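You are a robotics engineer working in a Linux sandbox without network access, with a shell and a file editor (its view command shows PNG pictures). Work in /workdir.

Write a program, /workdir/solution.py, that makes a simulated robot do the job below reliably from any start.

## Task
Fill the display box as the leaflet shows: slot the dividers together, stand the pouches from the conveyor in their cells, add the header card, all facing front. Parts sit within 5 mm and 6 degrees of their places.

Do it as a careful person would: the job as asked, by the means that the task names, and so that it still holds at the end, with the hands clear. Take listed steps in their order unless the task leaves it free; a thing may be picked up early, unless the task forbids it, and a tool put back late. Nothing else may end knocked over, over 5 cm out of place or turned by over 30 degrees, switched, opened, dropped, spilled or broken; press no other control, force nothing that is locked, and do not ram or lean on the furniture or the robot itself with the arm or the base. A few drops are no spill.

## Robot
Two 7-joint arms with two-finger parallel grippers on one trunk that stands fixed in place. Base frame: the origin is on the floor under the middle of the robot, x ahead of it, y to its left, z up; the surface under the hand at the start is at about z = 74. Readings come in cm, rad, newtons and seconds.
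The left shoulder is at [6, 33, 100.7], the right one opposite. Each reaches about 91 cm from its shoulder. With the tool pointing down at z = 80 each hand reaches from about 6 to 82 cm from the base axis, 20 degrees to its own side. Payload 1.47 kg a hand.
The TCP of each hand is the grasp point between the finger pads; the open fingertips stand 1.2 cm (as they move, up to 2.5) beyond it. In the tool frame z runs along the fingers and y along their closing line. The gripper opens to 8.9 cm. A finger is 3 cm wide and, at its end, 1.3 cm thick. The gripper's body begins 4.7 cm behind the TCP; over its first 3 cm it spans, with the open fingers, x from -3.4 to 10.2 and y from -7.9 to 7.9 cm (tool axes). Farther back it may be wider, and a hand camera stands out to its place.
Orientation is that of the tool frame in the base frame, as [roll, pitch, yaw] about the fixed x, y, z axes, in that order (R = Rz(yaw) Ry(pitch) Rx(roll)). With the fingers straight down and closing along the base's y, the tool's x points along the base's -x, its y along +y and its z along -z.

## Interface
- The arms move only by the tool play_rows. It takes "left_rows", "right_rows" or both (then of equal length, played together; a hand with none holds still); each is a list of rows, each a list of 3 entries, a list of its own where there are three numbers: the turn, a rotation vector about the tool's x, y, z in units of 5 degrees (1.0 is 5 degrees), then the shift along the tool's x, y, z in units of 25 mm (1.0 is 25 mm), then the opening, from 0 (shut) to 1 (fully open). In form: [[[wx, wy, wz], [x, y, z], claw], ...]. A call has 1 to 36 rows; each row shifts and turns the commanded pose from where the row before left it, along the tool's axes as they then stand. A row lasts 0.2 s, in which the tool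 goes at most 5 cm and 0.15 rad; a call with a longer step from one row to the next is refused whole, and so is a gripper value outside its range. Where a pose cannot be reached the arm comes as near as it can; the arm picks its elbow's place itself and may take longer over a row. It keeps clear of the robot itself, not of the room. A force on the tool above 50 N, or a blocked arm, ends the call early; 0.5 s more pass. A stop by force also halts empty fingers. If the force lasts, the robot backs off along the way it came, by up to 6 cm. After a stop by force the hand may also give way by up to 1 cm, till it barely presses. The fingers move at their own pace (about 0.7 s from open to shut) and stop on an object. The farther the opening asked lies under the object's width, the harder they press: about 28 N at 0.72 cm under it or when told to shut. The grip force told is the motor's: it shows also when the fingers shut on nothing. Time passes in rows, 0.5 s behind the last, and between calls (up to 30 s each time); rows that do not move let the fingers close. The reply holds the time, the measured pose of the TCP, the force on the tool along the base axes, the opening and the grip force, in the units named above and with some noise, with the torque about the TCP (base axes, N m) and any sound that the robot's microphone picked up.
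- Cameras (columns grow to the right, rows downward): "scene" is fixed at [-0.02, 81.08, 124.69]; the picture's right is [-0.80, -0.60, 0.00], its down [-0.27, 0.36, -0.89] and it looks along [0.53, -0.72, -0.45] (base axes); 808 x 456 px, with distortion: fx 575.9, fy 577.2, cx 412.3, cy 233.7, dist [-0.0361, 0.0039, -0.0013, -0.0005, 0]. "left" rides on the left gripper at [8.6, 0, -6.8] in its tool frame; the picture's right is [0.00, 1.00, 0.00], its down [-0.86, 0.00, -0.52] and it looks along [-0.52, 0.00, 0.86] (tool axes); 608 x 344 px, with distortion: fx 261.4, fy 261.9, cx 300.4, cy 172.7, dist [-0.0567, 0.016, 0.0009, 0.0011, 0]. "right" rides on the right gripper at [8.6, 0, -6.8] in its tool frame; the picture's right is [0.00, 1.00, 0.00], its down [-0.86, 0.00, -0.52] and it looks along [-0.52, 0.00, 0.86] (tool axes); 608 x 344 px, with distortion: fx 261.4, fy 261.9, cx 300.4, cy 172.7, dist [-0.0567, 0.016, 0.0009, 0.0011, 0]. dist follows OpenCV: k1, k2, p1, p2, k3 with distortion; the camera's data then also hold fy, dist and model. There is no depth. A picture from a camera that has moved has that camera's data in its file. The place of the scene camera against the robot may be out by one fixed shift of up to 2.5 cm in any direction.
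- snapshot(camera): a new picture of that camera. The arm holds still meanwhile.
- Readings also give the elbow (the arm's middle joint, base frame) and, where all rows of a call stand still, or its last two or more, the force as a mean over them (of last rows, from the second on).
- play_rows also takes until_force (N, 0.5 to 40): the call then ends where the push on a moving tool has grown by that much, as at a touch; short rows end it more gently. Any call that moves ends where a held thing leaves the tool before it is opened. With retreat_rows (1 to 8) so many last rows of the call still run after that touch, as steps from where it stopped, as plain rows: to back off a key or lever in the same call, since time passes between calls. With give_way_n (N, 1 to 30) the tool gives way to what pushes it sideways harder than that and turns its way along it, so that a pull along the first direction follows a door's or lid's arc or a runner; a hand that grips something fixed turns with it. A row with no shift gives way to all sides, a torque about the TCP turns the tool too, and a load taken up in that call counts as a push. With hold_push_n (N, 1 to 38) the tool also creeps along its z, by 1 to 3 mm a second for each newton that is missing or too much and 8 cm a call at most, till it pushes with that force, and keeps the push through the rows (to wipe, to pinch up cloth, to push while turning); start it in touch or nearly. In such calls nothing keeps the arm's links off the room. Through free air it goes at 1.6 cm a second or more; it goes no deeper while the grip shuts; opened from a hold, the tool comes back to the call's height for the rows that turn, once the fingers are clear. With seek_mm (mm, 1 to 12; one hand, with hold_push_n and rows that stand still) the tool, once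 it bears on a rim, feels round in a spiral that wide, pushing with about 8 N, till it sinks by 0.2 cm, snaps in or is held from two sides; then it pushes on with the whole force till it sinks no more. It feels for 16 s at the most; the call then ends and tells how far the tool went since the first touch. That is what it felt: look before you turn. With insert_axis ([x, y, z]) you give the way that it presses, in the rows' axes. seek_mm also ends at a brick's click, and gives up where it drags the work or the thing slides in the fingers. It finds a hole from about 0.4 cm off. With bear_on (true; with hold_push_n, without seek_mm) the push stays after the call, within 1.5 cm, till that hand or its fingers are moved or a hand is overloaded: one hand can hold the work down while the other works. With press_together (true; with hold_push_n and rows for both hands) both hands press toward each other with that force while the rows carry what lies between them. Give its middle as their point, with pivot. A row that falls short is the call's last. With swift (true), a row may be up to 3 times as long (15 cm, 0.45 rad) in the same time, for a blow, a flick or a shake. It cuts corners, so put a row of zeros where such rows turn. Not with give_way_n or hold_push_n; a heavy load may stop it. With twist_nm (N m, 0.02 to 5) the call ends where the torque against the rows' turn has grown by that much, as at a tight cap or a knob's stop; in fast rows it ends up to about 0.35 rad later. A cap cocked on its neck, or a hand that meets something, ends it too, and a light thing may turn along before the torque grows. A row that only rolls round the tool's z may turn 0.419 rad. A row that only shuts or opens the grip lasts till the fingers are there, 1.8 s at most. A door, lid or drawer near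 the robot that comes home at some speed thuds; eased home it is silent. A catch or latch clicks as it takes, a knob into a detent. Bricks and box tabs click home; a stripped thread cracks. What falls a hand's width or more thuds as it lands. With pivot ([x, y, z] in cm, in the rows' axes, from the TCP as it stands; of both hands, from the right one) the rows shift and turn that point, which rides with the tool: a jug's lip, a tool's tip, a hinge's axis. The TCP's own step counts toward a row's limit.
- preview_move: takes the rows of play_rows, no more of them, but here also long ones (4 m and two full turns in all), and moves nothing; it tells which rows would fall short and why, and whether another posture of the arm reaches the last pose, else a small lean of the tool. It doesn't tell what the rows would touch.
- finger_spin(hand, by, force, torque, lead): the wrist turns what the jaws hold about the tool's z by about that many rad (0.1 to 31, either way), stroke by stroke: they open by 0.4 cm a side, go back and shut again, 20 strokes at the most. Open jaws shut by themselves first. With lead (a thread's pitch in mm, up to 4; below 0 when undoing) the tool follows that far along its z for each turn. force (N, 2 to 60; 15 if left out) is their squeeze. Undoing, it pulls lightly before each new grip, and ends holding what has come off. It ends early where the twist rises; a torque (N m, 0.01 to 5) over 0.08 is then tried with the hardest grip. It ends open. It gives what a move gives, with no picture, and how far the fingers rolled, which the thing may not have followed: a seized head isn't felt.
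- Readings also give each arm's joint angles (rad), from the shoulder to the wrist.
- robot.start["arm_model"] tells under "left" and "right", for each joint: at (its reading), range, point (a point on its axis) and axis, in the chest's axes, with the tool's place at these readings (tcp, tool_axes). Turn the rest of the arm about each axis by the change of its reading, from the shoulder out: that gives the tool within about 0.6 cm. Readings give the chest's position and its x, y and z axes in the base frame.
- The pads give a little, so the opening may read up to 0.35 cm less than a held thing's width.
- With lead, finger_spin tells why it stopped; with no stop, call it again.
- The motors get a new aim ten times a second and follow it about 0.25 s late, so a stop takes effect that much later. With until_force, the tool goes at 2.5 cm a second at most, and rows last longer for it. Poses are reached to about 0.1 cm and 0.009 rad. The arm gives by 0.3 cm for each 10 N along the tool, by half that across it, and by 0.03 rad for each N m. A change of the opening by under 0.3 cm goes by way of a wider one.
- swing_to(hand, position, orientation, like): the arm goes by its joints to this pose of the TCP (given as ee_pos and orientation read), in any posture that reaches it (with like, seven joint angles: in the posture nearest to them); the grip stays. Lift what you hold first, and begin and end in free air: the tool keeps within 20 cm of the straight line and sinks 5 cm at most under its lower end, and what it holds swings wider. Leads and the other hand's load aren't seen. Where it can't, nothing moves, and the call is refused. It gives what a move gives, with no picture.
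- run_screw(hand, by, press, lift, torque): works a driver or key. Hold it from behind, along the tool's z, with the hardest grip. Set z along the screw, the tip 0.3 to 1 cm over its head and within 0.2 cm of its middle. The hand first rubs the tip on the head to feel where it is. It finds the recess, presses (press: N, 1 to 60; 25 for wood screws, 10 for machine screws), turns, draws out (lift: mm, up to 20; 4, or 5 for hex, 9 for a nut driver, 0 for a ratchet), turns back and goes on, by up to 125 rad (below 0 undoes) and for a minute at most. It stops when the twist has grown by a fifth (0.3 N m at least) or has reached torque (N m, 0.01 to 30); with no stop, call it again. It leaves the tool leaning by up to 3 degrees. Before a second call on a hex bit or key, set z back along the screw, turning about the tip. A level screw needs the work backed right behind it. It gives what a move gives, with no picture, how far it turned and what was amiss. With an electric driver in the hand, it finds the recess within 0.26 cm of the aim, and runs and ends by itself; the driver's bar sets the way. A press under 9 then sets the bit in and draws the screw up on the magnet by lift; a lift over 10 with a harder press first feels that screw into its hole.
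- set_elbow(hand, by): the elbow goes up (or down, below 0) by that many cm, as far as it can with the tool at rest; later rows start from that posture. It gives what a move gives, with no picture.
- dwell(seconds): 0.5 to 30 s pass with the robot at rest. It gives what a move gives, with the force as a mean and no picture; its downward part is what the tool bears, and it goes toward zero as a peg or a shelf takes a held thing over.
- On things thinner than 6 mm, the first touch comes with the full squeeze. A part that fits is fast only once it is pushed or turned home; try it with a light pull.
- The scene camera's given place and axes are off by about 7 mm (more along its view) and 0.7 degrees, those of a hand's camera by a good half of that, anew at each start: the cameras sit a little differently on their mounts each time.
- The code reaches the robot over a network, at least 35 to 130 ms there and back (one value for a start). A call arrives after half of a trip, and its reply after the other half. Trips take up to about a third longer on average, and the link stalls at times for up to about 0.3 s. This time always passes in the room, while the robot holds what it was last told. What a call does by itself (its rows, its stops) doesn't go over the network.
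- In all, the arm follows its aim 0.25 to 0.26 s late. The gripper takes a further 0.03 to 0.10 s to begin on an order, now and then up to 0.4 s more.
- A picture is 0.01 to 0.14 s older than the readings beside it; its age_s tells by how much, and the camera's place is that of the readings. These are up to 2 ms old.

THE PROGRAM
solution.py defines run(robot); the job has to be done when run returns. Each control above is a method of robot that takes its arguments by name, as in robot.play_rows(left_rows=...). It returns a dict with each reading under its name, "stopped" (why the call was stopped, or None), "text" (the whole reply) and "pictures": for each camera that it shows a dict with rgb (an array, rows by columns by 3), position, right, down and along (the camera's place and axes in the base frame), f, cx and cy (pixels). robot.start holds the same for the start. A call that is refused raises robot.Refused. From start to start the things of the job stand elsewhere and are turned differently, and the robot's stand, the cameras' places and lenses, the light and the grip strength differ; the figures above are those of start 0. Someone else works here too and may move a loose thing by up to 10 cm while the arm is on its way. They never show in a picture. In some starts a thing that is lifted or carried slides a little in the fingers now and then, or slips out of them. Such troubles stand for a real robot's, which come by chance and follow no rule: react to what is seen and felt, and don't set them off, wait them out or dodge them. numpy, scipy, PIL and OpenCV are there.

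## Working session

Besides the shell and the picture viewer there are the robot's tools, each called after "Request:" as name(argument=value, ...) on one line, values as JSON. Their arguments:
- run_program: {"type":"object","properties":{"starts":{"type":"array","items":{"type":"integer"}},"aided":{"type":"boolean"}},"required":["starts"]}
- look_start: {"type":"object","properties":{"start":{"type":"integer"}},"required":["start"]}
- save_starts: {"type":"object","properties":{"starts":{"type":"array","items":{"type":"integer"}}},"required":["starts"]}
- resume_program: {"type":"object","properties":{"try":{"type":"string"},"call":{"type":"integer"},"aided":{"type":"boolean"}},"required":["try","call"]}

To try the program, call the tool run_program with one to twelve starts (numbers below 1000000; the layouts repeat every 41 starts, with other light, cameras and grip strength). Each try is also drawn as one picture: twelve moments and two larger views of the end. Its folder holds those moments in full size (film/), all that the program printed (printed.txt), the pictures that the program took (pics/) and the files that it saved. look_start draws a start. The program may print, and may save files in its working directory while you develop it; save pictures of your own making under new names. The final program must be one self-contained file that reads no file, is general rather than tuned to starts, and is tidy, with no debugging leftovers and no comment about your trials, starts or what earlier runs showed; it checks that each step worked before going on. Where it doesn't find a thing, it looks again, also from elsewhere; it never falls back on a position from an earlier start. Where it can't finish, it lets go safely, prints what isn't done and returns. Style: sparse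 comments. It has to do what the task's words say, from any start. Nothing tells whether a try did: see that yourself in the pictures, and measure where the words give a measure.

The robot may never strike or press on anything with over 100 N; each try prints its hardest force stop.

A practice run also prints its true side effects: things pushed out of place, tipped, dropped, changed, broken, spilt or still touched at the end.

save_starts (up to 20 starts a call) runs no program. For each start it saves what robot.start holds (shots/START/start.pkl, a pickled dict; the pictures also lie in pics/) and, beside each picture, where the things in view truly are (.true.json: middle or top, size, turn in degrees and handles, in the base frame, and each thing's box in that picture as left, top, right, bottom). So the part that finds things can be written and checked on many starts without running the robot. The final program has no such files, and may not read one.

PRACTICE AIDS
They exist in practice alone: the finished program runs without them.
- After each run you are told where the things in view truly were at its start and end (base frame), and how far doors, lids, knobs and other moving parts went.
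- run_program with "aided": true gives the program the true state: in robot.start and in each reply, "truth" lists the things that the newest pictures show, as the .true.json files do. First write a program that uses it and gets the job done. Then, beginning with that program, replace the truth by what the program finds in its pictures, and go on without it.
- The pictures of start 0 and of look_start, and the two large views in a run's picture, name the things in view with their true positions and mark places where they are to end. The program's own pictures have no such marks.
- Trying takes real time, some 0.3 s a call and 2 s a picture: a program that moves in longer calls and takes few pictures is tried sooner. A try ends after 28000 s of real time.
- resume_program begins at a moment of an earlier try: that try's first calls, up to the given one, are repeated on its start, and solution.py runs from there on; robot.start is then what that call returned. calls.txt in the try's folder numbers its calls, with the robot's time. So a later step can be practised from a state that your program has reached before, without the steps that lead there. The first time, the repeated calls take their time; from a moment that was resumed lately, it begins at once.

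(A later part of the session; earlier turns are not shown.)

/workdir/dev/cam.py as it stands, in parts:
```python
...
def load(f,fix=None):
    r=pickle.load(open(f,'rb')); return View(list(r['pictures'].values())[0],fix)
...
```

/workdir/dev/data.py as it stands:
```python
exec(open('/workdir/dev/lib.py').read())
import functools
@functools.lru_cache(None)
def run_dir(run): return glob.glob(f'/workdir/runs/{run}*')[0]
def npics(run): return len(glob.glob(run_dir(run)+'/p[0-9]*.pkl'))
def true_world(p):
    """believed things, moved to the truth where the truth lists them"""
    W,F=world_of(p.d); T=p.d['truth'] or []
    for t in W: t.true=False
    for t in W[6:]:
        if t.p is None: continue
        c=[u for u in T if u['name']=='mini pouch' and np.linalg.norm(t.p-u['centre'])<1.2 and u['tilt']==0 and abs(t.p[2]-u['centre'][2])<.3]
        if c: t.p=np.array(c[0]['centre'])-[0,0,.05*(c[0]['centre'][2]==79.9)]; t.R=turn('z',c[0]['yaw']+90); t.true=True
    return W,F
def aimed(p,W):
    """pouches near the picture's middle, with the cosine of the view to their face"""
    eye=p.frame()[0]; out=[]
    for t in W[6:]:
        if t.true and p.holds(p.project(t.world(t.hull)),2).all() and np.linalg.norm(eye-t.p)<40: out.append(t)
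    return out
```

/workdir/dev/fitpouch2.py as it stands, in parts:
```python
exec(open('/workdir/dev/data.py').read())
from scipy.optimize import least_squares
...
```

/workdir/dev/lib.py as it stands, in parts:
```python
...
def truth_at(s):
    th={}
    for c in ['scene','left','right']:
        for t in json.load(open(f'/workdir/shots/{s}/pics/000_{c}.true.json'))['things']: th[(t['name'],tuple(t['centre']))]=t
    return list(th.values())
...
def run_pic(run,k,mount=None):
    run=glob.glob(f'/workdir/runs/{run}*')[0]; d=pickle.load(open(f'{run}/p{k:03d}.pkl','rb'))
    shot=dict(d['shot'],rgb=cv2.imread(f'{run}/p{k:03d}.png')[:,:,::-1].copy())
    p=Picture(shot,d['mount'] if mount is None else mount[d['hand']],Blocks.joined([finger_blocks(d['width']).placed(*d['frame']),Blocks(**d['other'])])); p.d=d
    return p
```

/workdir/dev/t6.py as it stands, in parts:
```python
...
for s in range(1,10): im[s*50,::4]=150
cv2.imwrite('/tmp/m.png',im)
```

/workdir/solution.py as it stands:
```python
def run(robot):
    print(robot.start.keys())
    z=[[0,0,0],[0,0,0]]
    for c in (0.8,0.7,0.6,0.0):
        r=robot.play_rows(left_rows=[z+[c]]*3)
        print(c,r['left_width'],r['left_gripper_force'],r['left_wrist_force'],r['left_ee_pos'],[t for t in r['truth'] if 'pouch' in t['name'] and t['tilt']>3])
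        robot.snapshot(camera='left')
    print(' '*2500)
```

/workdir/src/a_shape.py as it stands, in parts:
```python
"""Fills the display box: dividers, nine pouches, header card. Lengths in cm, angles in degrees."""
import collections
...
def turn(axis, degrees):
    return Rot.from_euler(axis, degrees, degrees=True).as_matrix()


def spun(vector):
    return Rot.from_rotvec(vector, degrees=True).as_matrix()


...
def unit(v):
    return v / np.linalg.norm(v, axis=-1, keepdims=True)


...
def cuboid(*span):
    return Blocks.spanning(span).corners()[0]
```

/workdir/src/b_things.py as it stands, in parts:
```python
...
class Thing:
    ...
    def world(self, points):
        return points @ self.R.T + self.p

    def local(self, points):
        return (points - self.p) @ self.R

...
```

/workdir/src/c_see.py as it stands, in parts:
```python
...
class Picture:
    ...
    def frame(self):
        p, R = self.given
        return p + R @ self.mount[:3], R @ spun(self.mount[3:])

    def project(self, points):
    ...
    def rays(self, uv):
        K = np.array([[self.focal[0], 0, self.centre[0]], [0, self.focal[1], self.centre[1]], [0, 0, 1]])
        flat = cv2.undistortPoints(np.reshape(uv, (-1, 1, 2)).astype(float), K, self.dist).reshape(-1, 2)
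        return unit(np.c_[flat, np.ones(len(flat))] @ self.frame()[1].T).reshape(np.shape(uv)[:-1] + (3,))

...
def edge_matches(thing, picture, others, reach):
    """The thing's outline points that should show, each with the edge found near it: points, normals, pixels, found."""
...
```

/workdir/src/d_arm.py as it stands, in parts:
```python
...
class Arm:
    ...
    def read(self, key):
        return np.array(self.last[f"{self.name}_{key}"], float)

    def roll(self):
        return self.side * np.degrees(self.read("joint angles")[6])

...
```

```bash
cd /workdir && cat > dev/joint.py <<'P'
exec(open('/workdir/dev/data.py').read())
from scipy.optimize import least_squares
from scipy.sparse import lil_matrix
runs=sys.argv[1:]; V=[]; M0=[]
for ri,run in enumerate(runs):
    m={}
    for k in range(npics(run),0,-1):
        d=pickle.load(open(f'{run_dir(run)}/p{k:03d}.pkl','rb')); m.setdefault(d['hand'],None)
        if k>=14 and m[d['hand']] is None: m[d['hand']]=d['mount']
        if m[d['hand']] is None: m[d['hand']]=d['mount']
    M0.append(np.r_[m['left'],m['right'],0,0,0,2.5,0]); W17=run_pic(run,17).d; T0=truth_at(int(run.split('start')[1])%41)
    for k in range(1,npics(run)+1):
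        p=run_pic(run,k,m)
        if p.d['width']<8: continue
        if k<17: p.d['things']=W17['things']
        W,F=true_world(p)
        def add(t,kind,p0,R0):
            l,n,tg,f=edge_matches(t,p,[u for u in W+F if u is not t and u.p is not None],4)
            if f.sum()>25:
                q=p.rays(tg[f][::max(1,f.sum()//50)])@p.frame()[1]; V.append((kind,ri,p.d['hand']=='right',p0,R0,*p.given,q[:,:2]/q[:,2:]*261))
        for t in aimed(p,W): add(t,'pouch',t.p,t.R)
        if k<17: add(W[0],'box',np.array([u['centre'] for u in T0 if u['name']=='display box'][0])-[.4,0,3.7],EYE3)
        h=[u for u in T0 if 'header' in u['name']][0]
        if k<19 and W[5].local(p.frame()[0])[0]<-4 and np.linalg.norm(W[5].p-p.frame()[0])<45: add(W[5],'header',np.array(h['centre']),EYE3)
print({k:sum(v[0]==k for v in V) for k in('pouch','box','header')})
Z=np.array([-5.5,-3.5,-1.5,.5,2.5,4.0]); a=np.sin(np.linspace(-1,1,13)*np.pi/2)
def body(x):
    b,w,e0,e1,top,bot=x[:6],x[6:12],x[12],x[13],x[14],x[15]; z=Z.copy(); z[0]=bot; z[-1]=top
    return np.array([[s*b[i]*max(1-c*c,0)**(e0 if i==0 else e1),c*w[i],z[i]] for s in(-1,1) for c in a for i in range(6)])
s0=np.array([1.7,1.72,1.52,1.13,.6,.2, 2.97,3.08,3.19,3.3,3.4,3.5, .8,.8,4.1,-5.5,0, -7.18,7.98,12.78,5.85,7.3,7.7,0, -3.7,5.15,12.3,4.1]); n0=len(s0)
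x0=np.r_[s0,np.concatenate(M0)]
prior=np.r_[np.full(15,4.),float(os.environ.get('BOT',4)),np.full(n0-16,4.),np.tile([1]*12+[40,40,10,1,30],len(runs))]
def dist(B,eye,A,tg):
    q=(B-eye)@A; u=q[:,:2]/np.maximum(q[:,2:],.5)*261; h=u[cv2.convexHull(u.astype(np.float32),returnPoints=False)[:,0]]
    e=np.roll(h,-1,0)-h; n=unit(e[:,::-1]*[1,-1]+1e-12); return ((tg@n.T)-(h*n).sum(1)).max(1)
def res(x):
    B=body(x); out=[]; b=x[17:24]; h=x[24:28]
    BX=[cuboid(b[0],b[1],-b[2],b[2],b[6],b[3]),cuboid(b[5],b[1],-b[2],b[2],b[6],b[4])]
    H=[cuboid(-.15,-.15,u,v,h[0],h[1]) for u,v in((h[3],h[2]),(-h[3],h[3]),(-h[2],-h[3]))]
    X=x[n0:].reshape(-1,17); S=[[spun(m[3:6]),spun(m[9:12]),turn('z',m[14]),turn('y',m[15])] for m in X]
    for kind,ri,right,p,R,gp,gR,tg in V:
        m=X[ri]; eye=gp+gR@m[6*right:6*right+3]; A=gR@S[ri][int(right)]
        if kind=='pouch': r=dist(B@R.T+p,eye,A,tg)
        elif kind=='box': r=np.min([dist(c@S[ri][2].T+p+[m[12],m[13],0],eye,A,tg) for c in BX],0)*2
        else: r=np.array([dist(c@S[ri][3].T+p+[m[16],0,0],eye,A,tg) for c in H]); r=r[abs(r).argmin(0),np.arange(len(tg))]
        out.append(r-x[16])
    return np.r_[np.concatenate(out),(x-x0)*prior]
N=sum(len(v[-1]) for v in V); Sp=lil_matrix((N+len(x0),len(x0)),dtype=int); i=0
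for v in V:
    n=len(v[-1]); c=list({'pouch':range(17),'box':range(16,24),'header':[16,24,25,26,27]}[v[0]])+list(n0+17*v[1]+np.r_[6*v[2]+np.arange(6),12:17]); Sp[i:i+n,c]=1; i+=n
Sp[N+np.arange(len(x0)),np.arange(len(x0))]=1
from scipy.optimize._numdiff import approx_derivative,group_columns
Sp=Sp.tocsr(); G=group_columns(Sp); x=x0.copy()
for it in range(10):
    r=res(x); J=approx_derivative(res,x,method='2-point',abs_step=1e-3,sparsity=(Sp,G)).toarray(); w=1/(1+(r/.8)**2); w[N:]=1
    x=x-np.linalg.solve(J.T@(w[:,None]*J),J.T@(w*r))
r=res(x); kinds=np.concatenate([[v[0]]*len(v[-1]) for v in V])
print('pouch',x[:16],'blur',x[16].round(2)); print('box',x[17:24],'header',x[24:28]); print((x-x0)[n0:].reshape(-1,17)); print({k:np.median(abs(r[:N][kinds==k])).round(2) for k in('pouch','box','header')})
P
(python3 dev/joint.py 013_start0 013_start4 013_start6 013_start7 > /tmp/j1 2>&1 & BOT=1000 python3 dev/joint.py 013_start0 013_start4 013_start6 013_start7 > /tmp/j2 2>&1; wait); cat /tmp/j1 /tmp/j2
```

```text
{'pouch': 219, 'box': 62, 'header': 18}
pouch [ 1.7   1.69  1.49  1.13  0.42 -0.03  2.97  3.22  3.    3.3   3.41  3.52  0.78  0.74  4.23 -5.69] blur -0.16
box [-7.23  7.99 12.8   5.92  7.27  7.68 -0.03] header [-3.42  5.27 12.34  4.12]
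[[-0.07 -0.04 -0.09 -0.16  0.15  0.09  0.05  0.02 -0.03  0.02 -0.09 -0.16  0.    0.05 -0.04 -0.03  0.01]
 [-0.05 -0.06 -0.1  -0.18  0.1   0.01  0.02 -0.04 -0.1  -0.11 -0.04 -0.05  0.    0.04 -0.05  0.07  0.01]
 [-0.02 -0.   -0.07 -0.06 -0.04  0.16 -0.   -0.03 -0.08 -0.05 -0.    0.04  0.02  0.02 -0.02  0.05  0.02]
 [-0.   -0.04  0.01 -0.17  0.02 -0.08  0.02 -0.   -0.07 -0.05 -0.01 -0.09 -0.03 -0.02  0.03 -0.04 -0.06]]
{'pouch': np.float64(0.84), 'box': np.float64(0.41), 'header': np.float64(0.23)}
{'pouch': 219, 'box': 62, 'header': 18}
pouch [ 1.76  1.63  1.52  1.12  0.34 -0.03  3.03  3.08  3.19  3.3   3.4   3.54  0.72  0.68  4.25 -5.5 ] blur 0.02
box [-7.22  7.98 12.79  5.96  7.31  7.69  0.03] header [-3.35  5.29 12.33  4.11]
[[-0.05 -0.05 -0.12 -0.19  0.11  0.06  0.04  0.02 -0.07 -0.01 -0.06 -0.14  0.    0.05 -0.04 -0.12  0.01]
 [-0.03 -0.04 -0.12 -0.19  0.07 -0.01  0.02 -0.04 -0.14 -0.14 -0.03 -0.05 -0.    0.04 -0.05 -0.03  0.  ]
 [-0.    0.01 -0.09 -0.07 -0.05  0.13 -0.01 -0.03 -0.11 -0.07  0.01  0.04  0.02  0.02 -0.02 -0.04  0.02]
 [-0.01 -0.04 -0.02 -0.22  0.03 -0.1  -0.    0.01 -0.1  -0.05  0.03 -0.06 -0.02 -0.02  0.02 -0.15 -0.07]]
{'pouch': np.float64(0.8), 'box': np.float64(0.41), 'header': np.float64(0.21)}
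```

```bash
cd /workdir && cat > dev/t9.py <<'P'
exec(open('/workdir/dev/data.py').read())
ims=[]
for run,k in [('013_start7',55),('013_start7',57),('013_start7',81),('013_start7',105),('013_start4',47),('013_start6',65)]:
    p=run_pic(run,k); W,F=true_world(p); c=aimed(p,W)
    if not c: continue
    t=min(c,key=lambda t:np.linalg.norm(t.p-p.frame()[0])); l,n,tg,f=edge_matches(t,p,[u for u in W+F if u is not t and u.p is not None],4)
    u0=p.project(t.p)-65; u0=np.clip(u0,0,p.size-130).astype(int); S=4
    im=cv2.resize(np.clip(p.image[u0[1]:u0[1]+130,u0[0]:u0[0]+130,::-1],0,255).astype(np.uint8),None,fx=S,fy=S,interpolation=cv2.INTER_CUBIC)
    for a,b,ok in zip(p.project(t.world(l)),tg,f):
        cv2.circle(im,tuple(((a-u0+.5)*S).astype(int).tolist()),1,(255,0,255),-1)
        if ok: cv2.circle(im,tuple(((b-u0+.5)*S).astype(int).tolist()),1,(0,255,0),-1)
    ims.append(im)
ims+=[ims[0]*0]*(6-len(ims)); cv2.imwrite('/tmp/m.png',np.vstack([np.hstack(ims[:3]),np.hstack(ims[3:])]))
P
python3 dev/t9.py
```

```text
(no output)
```

View /tmp/m.png

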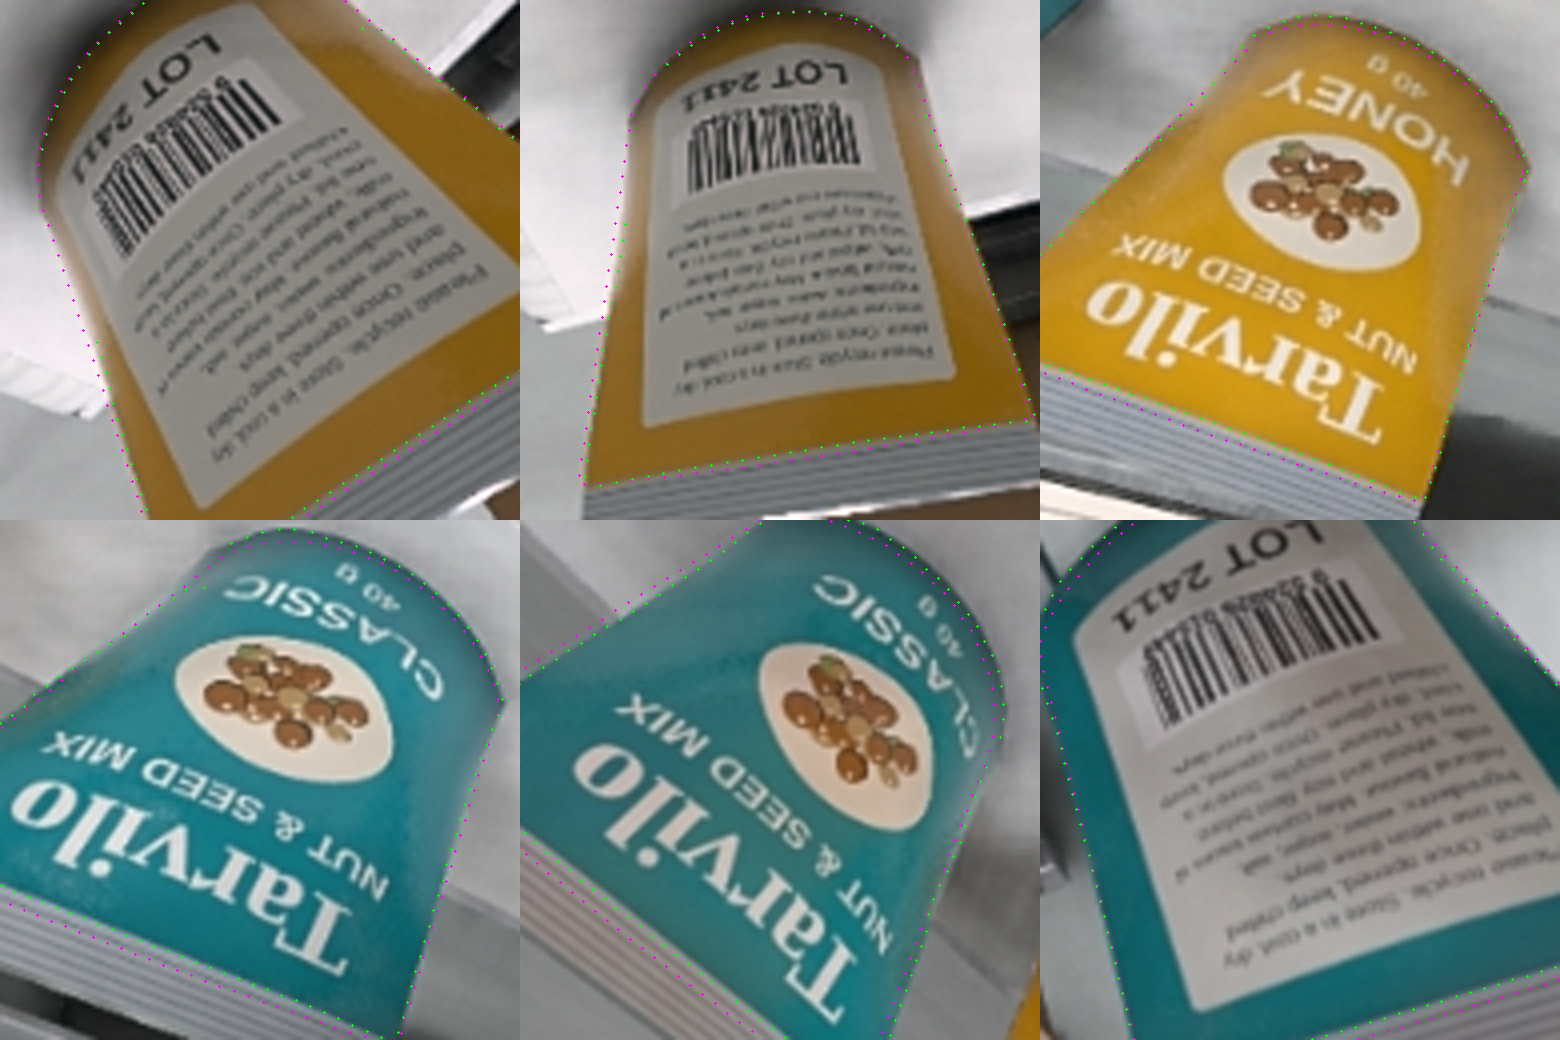

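```bash
cd /workdir && cat build.sh && wc -l src/*.py dev/*.py && cat src/a_shape.py src/b_things.py
```

```text
#!/bin/bash
# build.sh [extra files]: joins the sources into solution.py
cd /workdir; python3 - "$@" <<'P'
import glob,sys
s='\n\n'.join(open(f).read() for f in sorted(glob.glob('src/[a-z]_*.py')))
for f in sys.argv[1:]: s+=open(f).read()
open('solution.py','w').write(s); compile(s,'solution.py','exec')
P
   114 src/a_shape.py
   130 src/b_things.py
   265 src/c_see.py
   124 src/d_arm.py
   150 src/e_plan.py
   249 src/f_job.py
   248 src/g_job.py
   118 dev/aided.py
   125 dev/aided2.py
    28 dev/ba0.py
    37 dev/base.py
    30 dev/cam.py
    20 dev/colhist.py
    35 dev/colstat.py
    20 dev/data.py
     9 dev/dbg.py
    28 dev/fitdims.py
    49 dev/fitpouch.py
    26 dev/fitpouch2.py
    87 dev/hook.py
    58 dev/joint.py
    36 dev/lib.py
    88 dev/m_motion.py
   108 dev/mock.py
    14 dev/mont.py
    15 dev/o1.py
    12 dev/show.py
    11 dev/slides.py
    12 dev/t1.py
     7 dev/t2.py
    15 dev/t3.py
    15 dev/t4.py
    16 dev/t5.py
    24 dev/t6.py
    11 dev/t7.py
    18 dev/t8.py
    13 dev/t9.py
  2365 total
"""Fills the display box: dividers, nine pouches, header card. Lengths in cm, angles in degrees."""
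import collections
import itertools

import cv2
import numpy as np
from scipy.sparse import coo_matrix
from scipy.sparse.csgraph import dijkstra
from scipy.spatial.transform import Rotation as Rot

EYE3 = np.eye(3)
UP = EYE3[2]
DOWN = np.diag([-1.0, 1.0, -1.0])
SIGNS = np.array(list(itertools.product((-1.0, 1.0), repeat=3)))
FLAVOURS = ("teal", "yellow", "red")
TABLE = 74.0
FULL_OPEN = 8.9


def turn(axis, degrees):
    return Rot.from_euler(axis, degrees, degrees=True).as_matrix()


def spun(vector):
    return Rot.from_rotvec(vector, degrees=True).as_matrix()


def wrap(degrees):
    return (degrees + 180.0) % 360.0 - 180.0


def unit(v):
    return v / np.linalg.norm(v, axis=-1, keepdims=True)


def angle_between(Ra, Rb):
    return float(np.degrees(Rot.from_matrix(Ra.T @ Rb).magnitude()))


def lattice(ticks):
    return np.stack(np.meshgrid(*ticks, indexing="ij"), -1)


class Blocks:
    """A set of oriented boxes."""

    def __init__(self, centre, half, axes):
        self.centre, self.half, self.axes = centre, half, axes

    @staticmethod
    def spanning(*spans):
        """From (x0, x1, y0, y1, z0, z1) tuples."""
        s = np.array(spans, float).reshape(-1, 3, 2)
        return Blocks(s.mean(2), np.abs(s[..., 1] - s[..., 0]) / 2, np.tile(EYE3, (len(s), 1, 1)))

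    @staticmethod
    def joined(sets):
        sets = list(sets) + [Blocks.spanning()]
        return Blocks(*(np.concatenate([getattr(s, k) for s in sets]) for k in ("centre", "half", "axes")))

    def placed(self, p, R):
        """At one pose, or copied to each of a stack of poses."""
        p, R = np.reshape(p, (-1, 1, 3)), np.reshape(R, (-1, 1, 3, 3))
        centre = p + (R @ self.centre[..., None])[..., 0]
        return Blocks(centre.reshape(-1, 3), np.tile(self.half, (len(p), 1)), (R @ self.axes).reshape(-1, 3, 3))

    def corners(self):
        return self.centre[:, None] + (SIGNS * self.half[:, None]) @ self.axes.transpose(0, 2, 1)

    def reach(self):
        return (np.abs(self.axes) @ self.half[..., None])[..., 0]

    def separators(self, other, i, j):
        """For these pairs of boxes, the lines that may part them and their joint half length along each."""
        A, B = self.axes[i].transpose(0, 2, 1), other.axes[j].transpose(0, 2, 1)
        crossed = np.cross(A[:, :, None], B[:, None]).reshape(-1, 9, 3)
        lines = np.concatenate([A, B, crossed / (np.linalg.norm(crossed, axis=2, keepdims=True) + 1e-9)], 1)
        spans = np.abs(lines @ self.axes[i]) @ self.half[i][..., None] + np.abs(lines @ other.axes[j]) @ other.half[j][..., None]
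        return lines, np.where(np.abs(lines).sum(2) > 0.9, spans[..., 0], np.inf)

    def gaps(self, other, far=2.0):
        """For each box, a lower bound of its distance to the other set."""
        i, j = np.nonzero((np.abs(self.centre[:, None] - other.centre) - self.reach()[:, None] - other.reach()).max(2) < far)
        lines, spans = self.separators(other, i, j)
        gap = np.abs(lines @ (self.centre[i] - other.centre[j])[..., None])[..., 0] - spans
        out = np.full(len(self.centre), far)
        np.minimum.at(out, i, gap.max(1, initial=-np.inf))
        return out

    def gap_field(self, other, ticks, far=2.0):
        """The least gap with this set shifted to each point of a grid."""
        i, j = np.indices((len(self.centre), len(other.centre))).reshape(2, -1)
        middles, reaches = other.centre[j] - self.centre[i], self.reach()[i] + other.reach()[j] + far
        bounds = np.array([np.searchsorted(ticks[k], [middles[:, k] - reaches[:, k], middles[:, k] + reaches[:, k]]) for k in range(3)])
        near = (bounds[:, 0] < bounds[:, 1]).all(0)
        points = lattice(ticks)
        out = np.full(points.shape[:3], far)
        for lines, spans, middle, ends in zip(*self.separators(other, i[near], j[near]), middles[near], bounds.transpose(2, 0, 1)[near]):
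            window = tuple(slice(*end) for end in ends)
            gap = (np.abs(lines @ (points[window] - middle).reshape(-1, 3).T) - spans[:, None]).max(0)
            out[window] = np.minimum(out[window], gap.reshape(out[window].shape))
        return out

    def hit(self, origin, rays, swell=0.15):
        """How far along each ray the first box begins; inf where all are missed."""
        o = np.einsum("...ki,kij->...kj", origin[..., None, :] - self.centre, self.axes)
        d = (rays @ np.hstack([*self.axes, np.zeros((3, 0))])).reshape(rays.shape[:-1] + self.half.shape) + 1e-9
        middle, depth = -o / d, (self.half + swell) / np.abs(d)
        near, far = (middle - depth).max(-1), (middle + depth).min(-1)
        return np.where((near <= far) & (far > 0), np.maximum(near, 0), np.inf).min(-1, initial=np.inf)


def cuboid(*span):
    return Blocks.spanning(span).corners()[0]
# Parts have their thickness along x (the front looks along -x), their width along y and their top along z.
# The box's frame stands on the table under the middle of its cells.
COLOURS = ("card",) + FLAVOURS
FLOOR, RIM, BACK_TOP, BACK_FACE = 0.35, 5.85, 7.3, 7.7
BELT_TOP, BELT_MIDDLE, RACK_FLOOR = 6.0, 18.0, 0.8
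ROW_PITCH, COLUMN_PITCH = 4.7, 7.9
# How far a pose may be off along and about a thing's own axes.
STANDING = np.array([1.0, 1.0, 0.004, 0.02, 0.02, 12.0])
RACKED = np.array([0.6, 0.6, 0.004, 0.02, 3.0, 2.0])
ANYHOW = np.array([0.6, 0.6, 0.6, 6.0, 6.0, 6.0])


class Thing:
    """A rigid thing: blocks bound it, patches are convex areas of one colour, marks sample its skin."""

    def __init__(self, kind, blocks, colours=(), patches=(), marks=None, hull=None):
        self.kind, self.blocks, self.colours, self.patches = kind, blocks, colours, patches
        self.name = kind if kind != "pouch" else colours[0] + " pouch"
        self.hull = blocks.corners().reshape(-1, 3) if hull is None else hull
        self.half = np.abs(self.hull).max(0)
        self.radius = np.linalg.norm(self.half) + 0.5
        if marks is not None:
            self.point, self.normal, self.area = marks[:, :3], marks[:, 3:6], marks[:, 6]
            self.colour, self.chance = marks[:, 7].astype(int), marks[:, 8]
        self.p, self.R = None, EYE3
        self.play = STANDING if kind == "pouch" else RACKED
        self.place, self.done, self.doubt = None, False, None

    def world(self, points):
        return points @ self.R.T + self.p

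    def local(self, points):
        return (points - self.p) @ self.R

    def solid(self):
        return self.blocks.placed(self.p, self.R)


def flat_marks(span, normal, colour, step, chance=0.95):
    ends = np.reshape(span, (3, 2)).astype(float)
    size = ends[:, 1] - ends[:, 0]
    counts = np.maximum(np.round(size / step), 1).astype(int)
    points = ends[:, 0] + (np.array(list(np.ndindex(*counts))) + 0.5) / counts * size
    area = np.prod(size[size > 0]) / len(points)
    return np.array([[*p, *normal, area, COLOURS.index(colour), chance] for p in points])


def make_box():
    blocks = Blocks.spanning(
        (-7.2, -6.9, -12.8, 12.8, 0, RIM), (BACK_FACE, 8, -12.8, 12.8, 0, BACK_TOP), (6.9, 7.2, -12.8, 12.8, 0, 5.2),
        (-7.2, 8, -12.8, -11.7, 0, RIM), (-7.2, 8, 11.7, 12.8, 0, RIM), (-7.2, 8, -12.8, 12.8, 0, FLOOR))
    patches = [("card", cuboid(-7.18, 7.98, -12.78, 12.78, 0, RIM), None),
               ("card", cuboid(BACK_FACE, 7.98, -12.78, 12.78, 0, BACK_TOP), None)]
    marks = [flat_marks((-7.2, 8, -12.8, 12.8, RIM, RIM), UP, "card", 2.2)]
    marks += [flat_marks((-7.2, 8, y, y, 0, RIM), (0, np.sign(y), 0), "card", 3) for y in (-12.8, 12.8)]
    marks += [flat_marks((-7.2, -7.2, y - 4.2, y + 4.2, 0, RIM), (-1, 0, 0), c, 3, 0.4)
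              for y, c in zip((8.5, 0, -8.5), FLAVOURS)]
    return Thing("box", blocks, COLOURS, patches, np.vstack(marks))


def make_divider(kind):
    half, slot, side = (12.35, COLUMN_PITCH / 2, 1) if kind == "long divider" else (6.75, ROW_PITCH / 2, -1)
    span = (-0.15, 0.15, -half, half, -2.75, 2.75)
    marks = [flat_marks((x, x) + span[2:], (np.sign(x), 0, 0), "card", half / 9) for x in span[:2]]
    marks += [flat_marks(span[:4] + (z, z), (0, 0, np.sign(z)), "card", 2, 0.7) for z in span[4:]]
    marks += [[[x, y, side * z, np.sign(x), 0, 0, 0.4, 0, 0.1]] for x in span[:2] for y in (-slot, slot) for z in (1.6, 2.4)]
    return Thing(kind, Blocks.spanning(span), ("card",), [("card", cuboid(*span), None)], np.vstack(marks))


def make_header():
    span, front = (-0.15, 0.15, -12.3, 12.3, -9, 9), np.array([-1.0, 0, 0])
    bands = [(c, (-0.15, -0.15, y - 4.1, y + 4.1, -3.7, 5.15)) for y, c in zip((8.2, 0, -8.2), FLAVOURS)]
    patches = [(c, cuboid(*s), front) for c, s in bands] + [("card", cuboid(*span), -front)]
    marks = [flat_marks(s, front, c, 1.6, 0.9) for c, s in bands]
    marks.append(flat_marks((0.15, 0.15) + span[2:], -front, "card", 2.5))
    return Thing("header card", Blocks.spanning(span), COLOURS, patches, np.vstack(marks))


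def pouch_skin(side, across, z):
    """A point of the front (side -1) or back (1); across runs from -1 to 1."""
    bulge = np.interp(z, [-5.5, -3.5, -2, -0.5, 1, 2.5, 3.7, 5.5], [1.7, 1.72, 1.6, 1.35, 1.02, 0.6, 0.25, 0.03])
    return np.array([side * bulge * (1 - across ** 2) ** 0.8, across * min(3.27 + 0.054 * z, 3.5), z])


def make_pouch(flavour):
    body = np.array([pouch_skin(s, a, z) for s in (-1, 1) for a in np.sin(np.linspace(-1, 1, 13) * np.pi / 2)
                     for z in (-5.5, -3.5, -2, -0.5, 1, 2.5, 4.25)])
    marks = []
    for side, a, z in itertools.product((-1, 1), np.linspace(-6 / 7, 6 / 7, 7), np.linspace(-4.95, 4.95, 10)):
        p = pouch_skin(side, a, z)
        n = side * np.cross(pouch_skin(side, a + 0.14, z) - pouch_skin(side, a - 0.14, z),
                            pouch_skin(side, a, z + 0.55) - pouch_skin(side, a, z - 0.55))
        if side < 0:
            blank = np.hypot(p[1] / 1.7, (z + 0.5) / 1.45) < 1
            chance = 0.65 if abs(p[1]) < 2.3 and (1.2 < z < 3.6 or -4.2 < z < -2.2) else 0.92
        else:
            blank, chance = abs(p[1]) < 2.45 and -4 < z < 3.4, 0.92
        marks.append([*p, *unit(n), np.linalg.norm(n), COLOURS.index(flavour), 0.04 if blank or z > 4.25 else chance])
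    marks += [[*pouch_skin(s, a, -5.5) * [0.5, 1, 1], 0, 0, -1, 2.3, COLOURS.index(flavour), 0.6]
              for s in (-1, 1) for a in (-0.55, 0, 0.55)]
    blocks = Blocks.spanning((-1.7, 1.7, -2, 2, -5.5, 0), (-1.1, 1.1, -3.3, 3.3, -5.5, 2.5), (-0.45, 0.45, -3.5, 3.5, 2.5, 5.5))
    hull = np.vstack([body, cuboid(0, 0, -3.5, 3.5, 5.5, 5.5)])
    return Thing("pouch", blocks, (flavour,), [(flavour, body, None)], np.array(marks), hull)


def make_fixtures():
    """What is bolted down round the box, in the box's frame."""
    stops = [(x - 2.4, x + 2.4, y - 2.4, y + 2.4, 0, 1.2) for x in (-6.4, 7.2) for y in (-12, 12)]
    bench = Blocks.spanning((-60, 90, -150, 150, -5, 0), (12.3, 23.7, -64, 54, 0, BELT_TOP),
                            (-7.2, 7.2, 24, 37, 0, 2.7), (-4.8, 4.8, -33, -21, 0, 2.7), *stops)
    sheet = Blocks.spanning((-1.5, 3, -23, 23, -17, 17)).placed([40.4, -5, 22.3], turn("y", 35))
    stand = Blocks.spanning((28.5, 50, -28, 18, 0, 10))
    return [Thing("bench", bench), Thing("leaflet", Blocks.joined([sheet, stand]), COLOURS)]


def finger_tip(opening):
    """How far the fingertips stand beyond the TCP."""
    return 2.5 - 1.3 * (opening / FULL_OPEN) ** 2.5


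def finger_blocks(opening):
    y, tip = opening / 2, finger_tip(opening)
    return Blocks.spanning(*[span for s in (-1, 1) for span in ((-1.5, 1.5, s * y, s * (y + 1.3), tip - 4.2, tip),
                                                                (-1.9, 1.9, s * y, s * (y + 2.8), -4.7, tip - 3.8))])


def hand_blocks(opening):
    wide = max(5.1, opening / 2 + 3.45)
    body = Blocks.spanning((-3.4, 3.4, -wide, wide, -8, -4.7), (-5.6, 5.6, -5.1, 5.1, -30, -8), (3.4, 10.6, -2.6, 2.6, -11, -4.9))
    return Blocks.joined([finger_blocks(opening), body])
```

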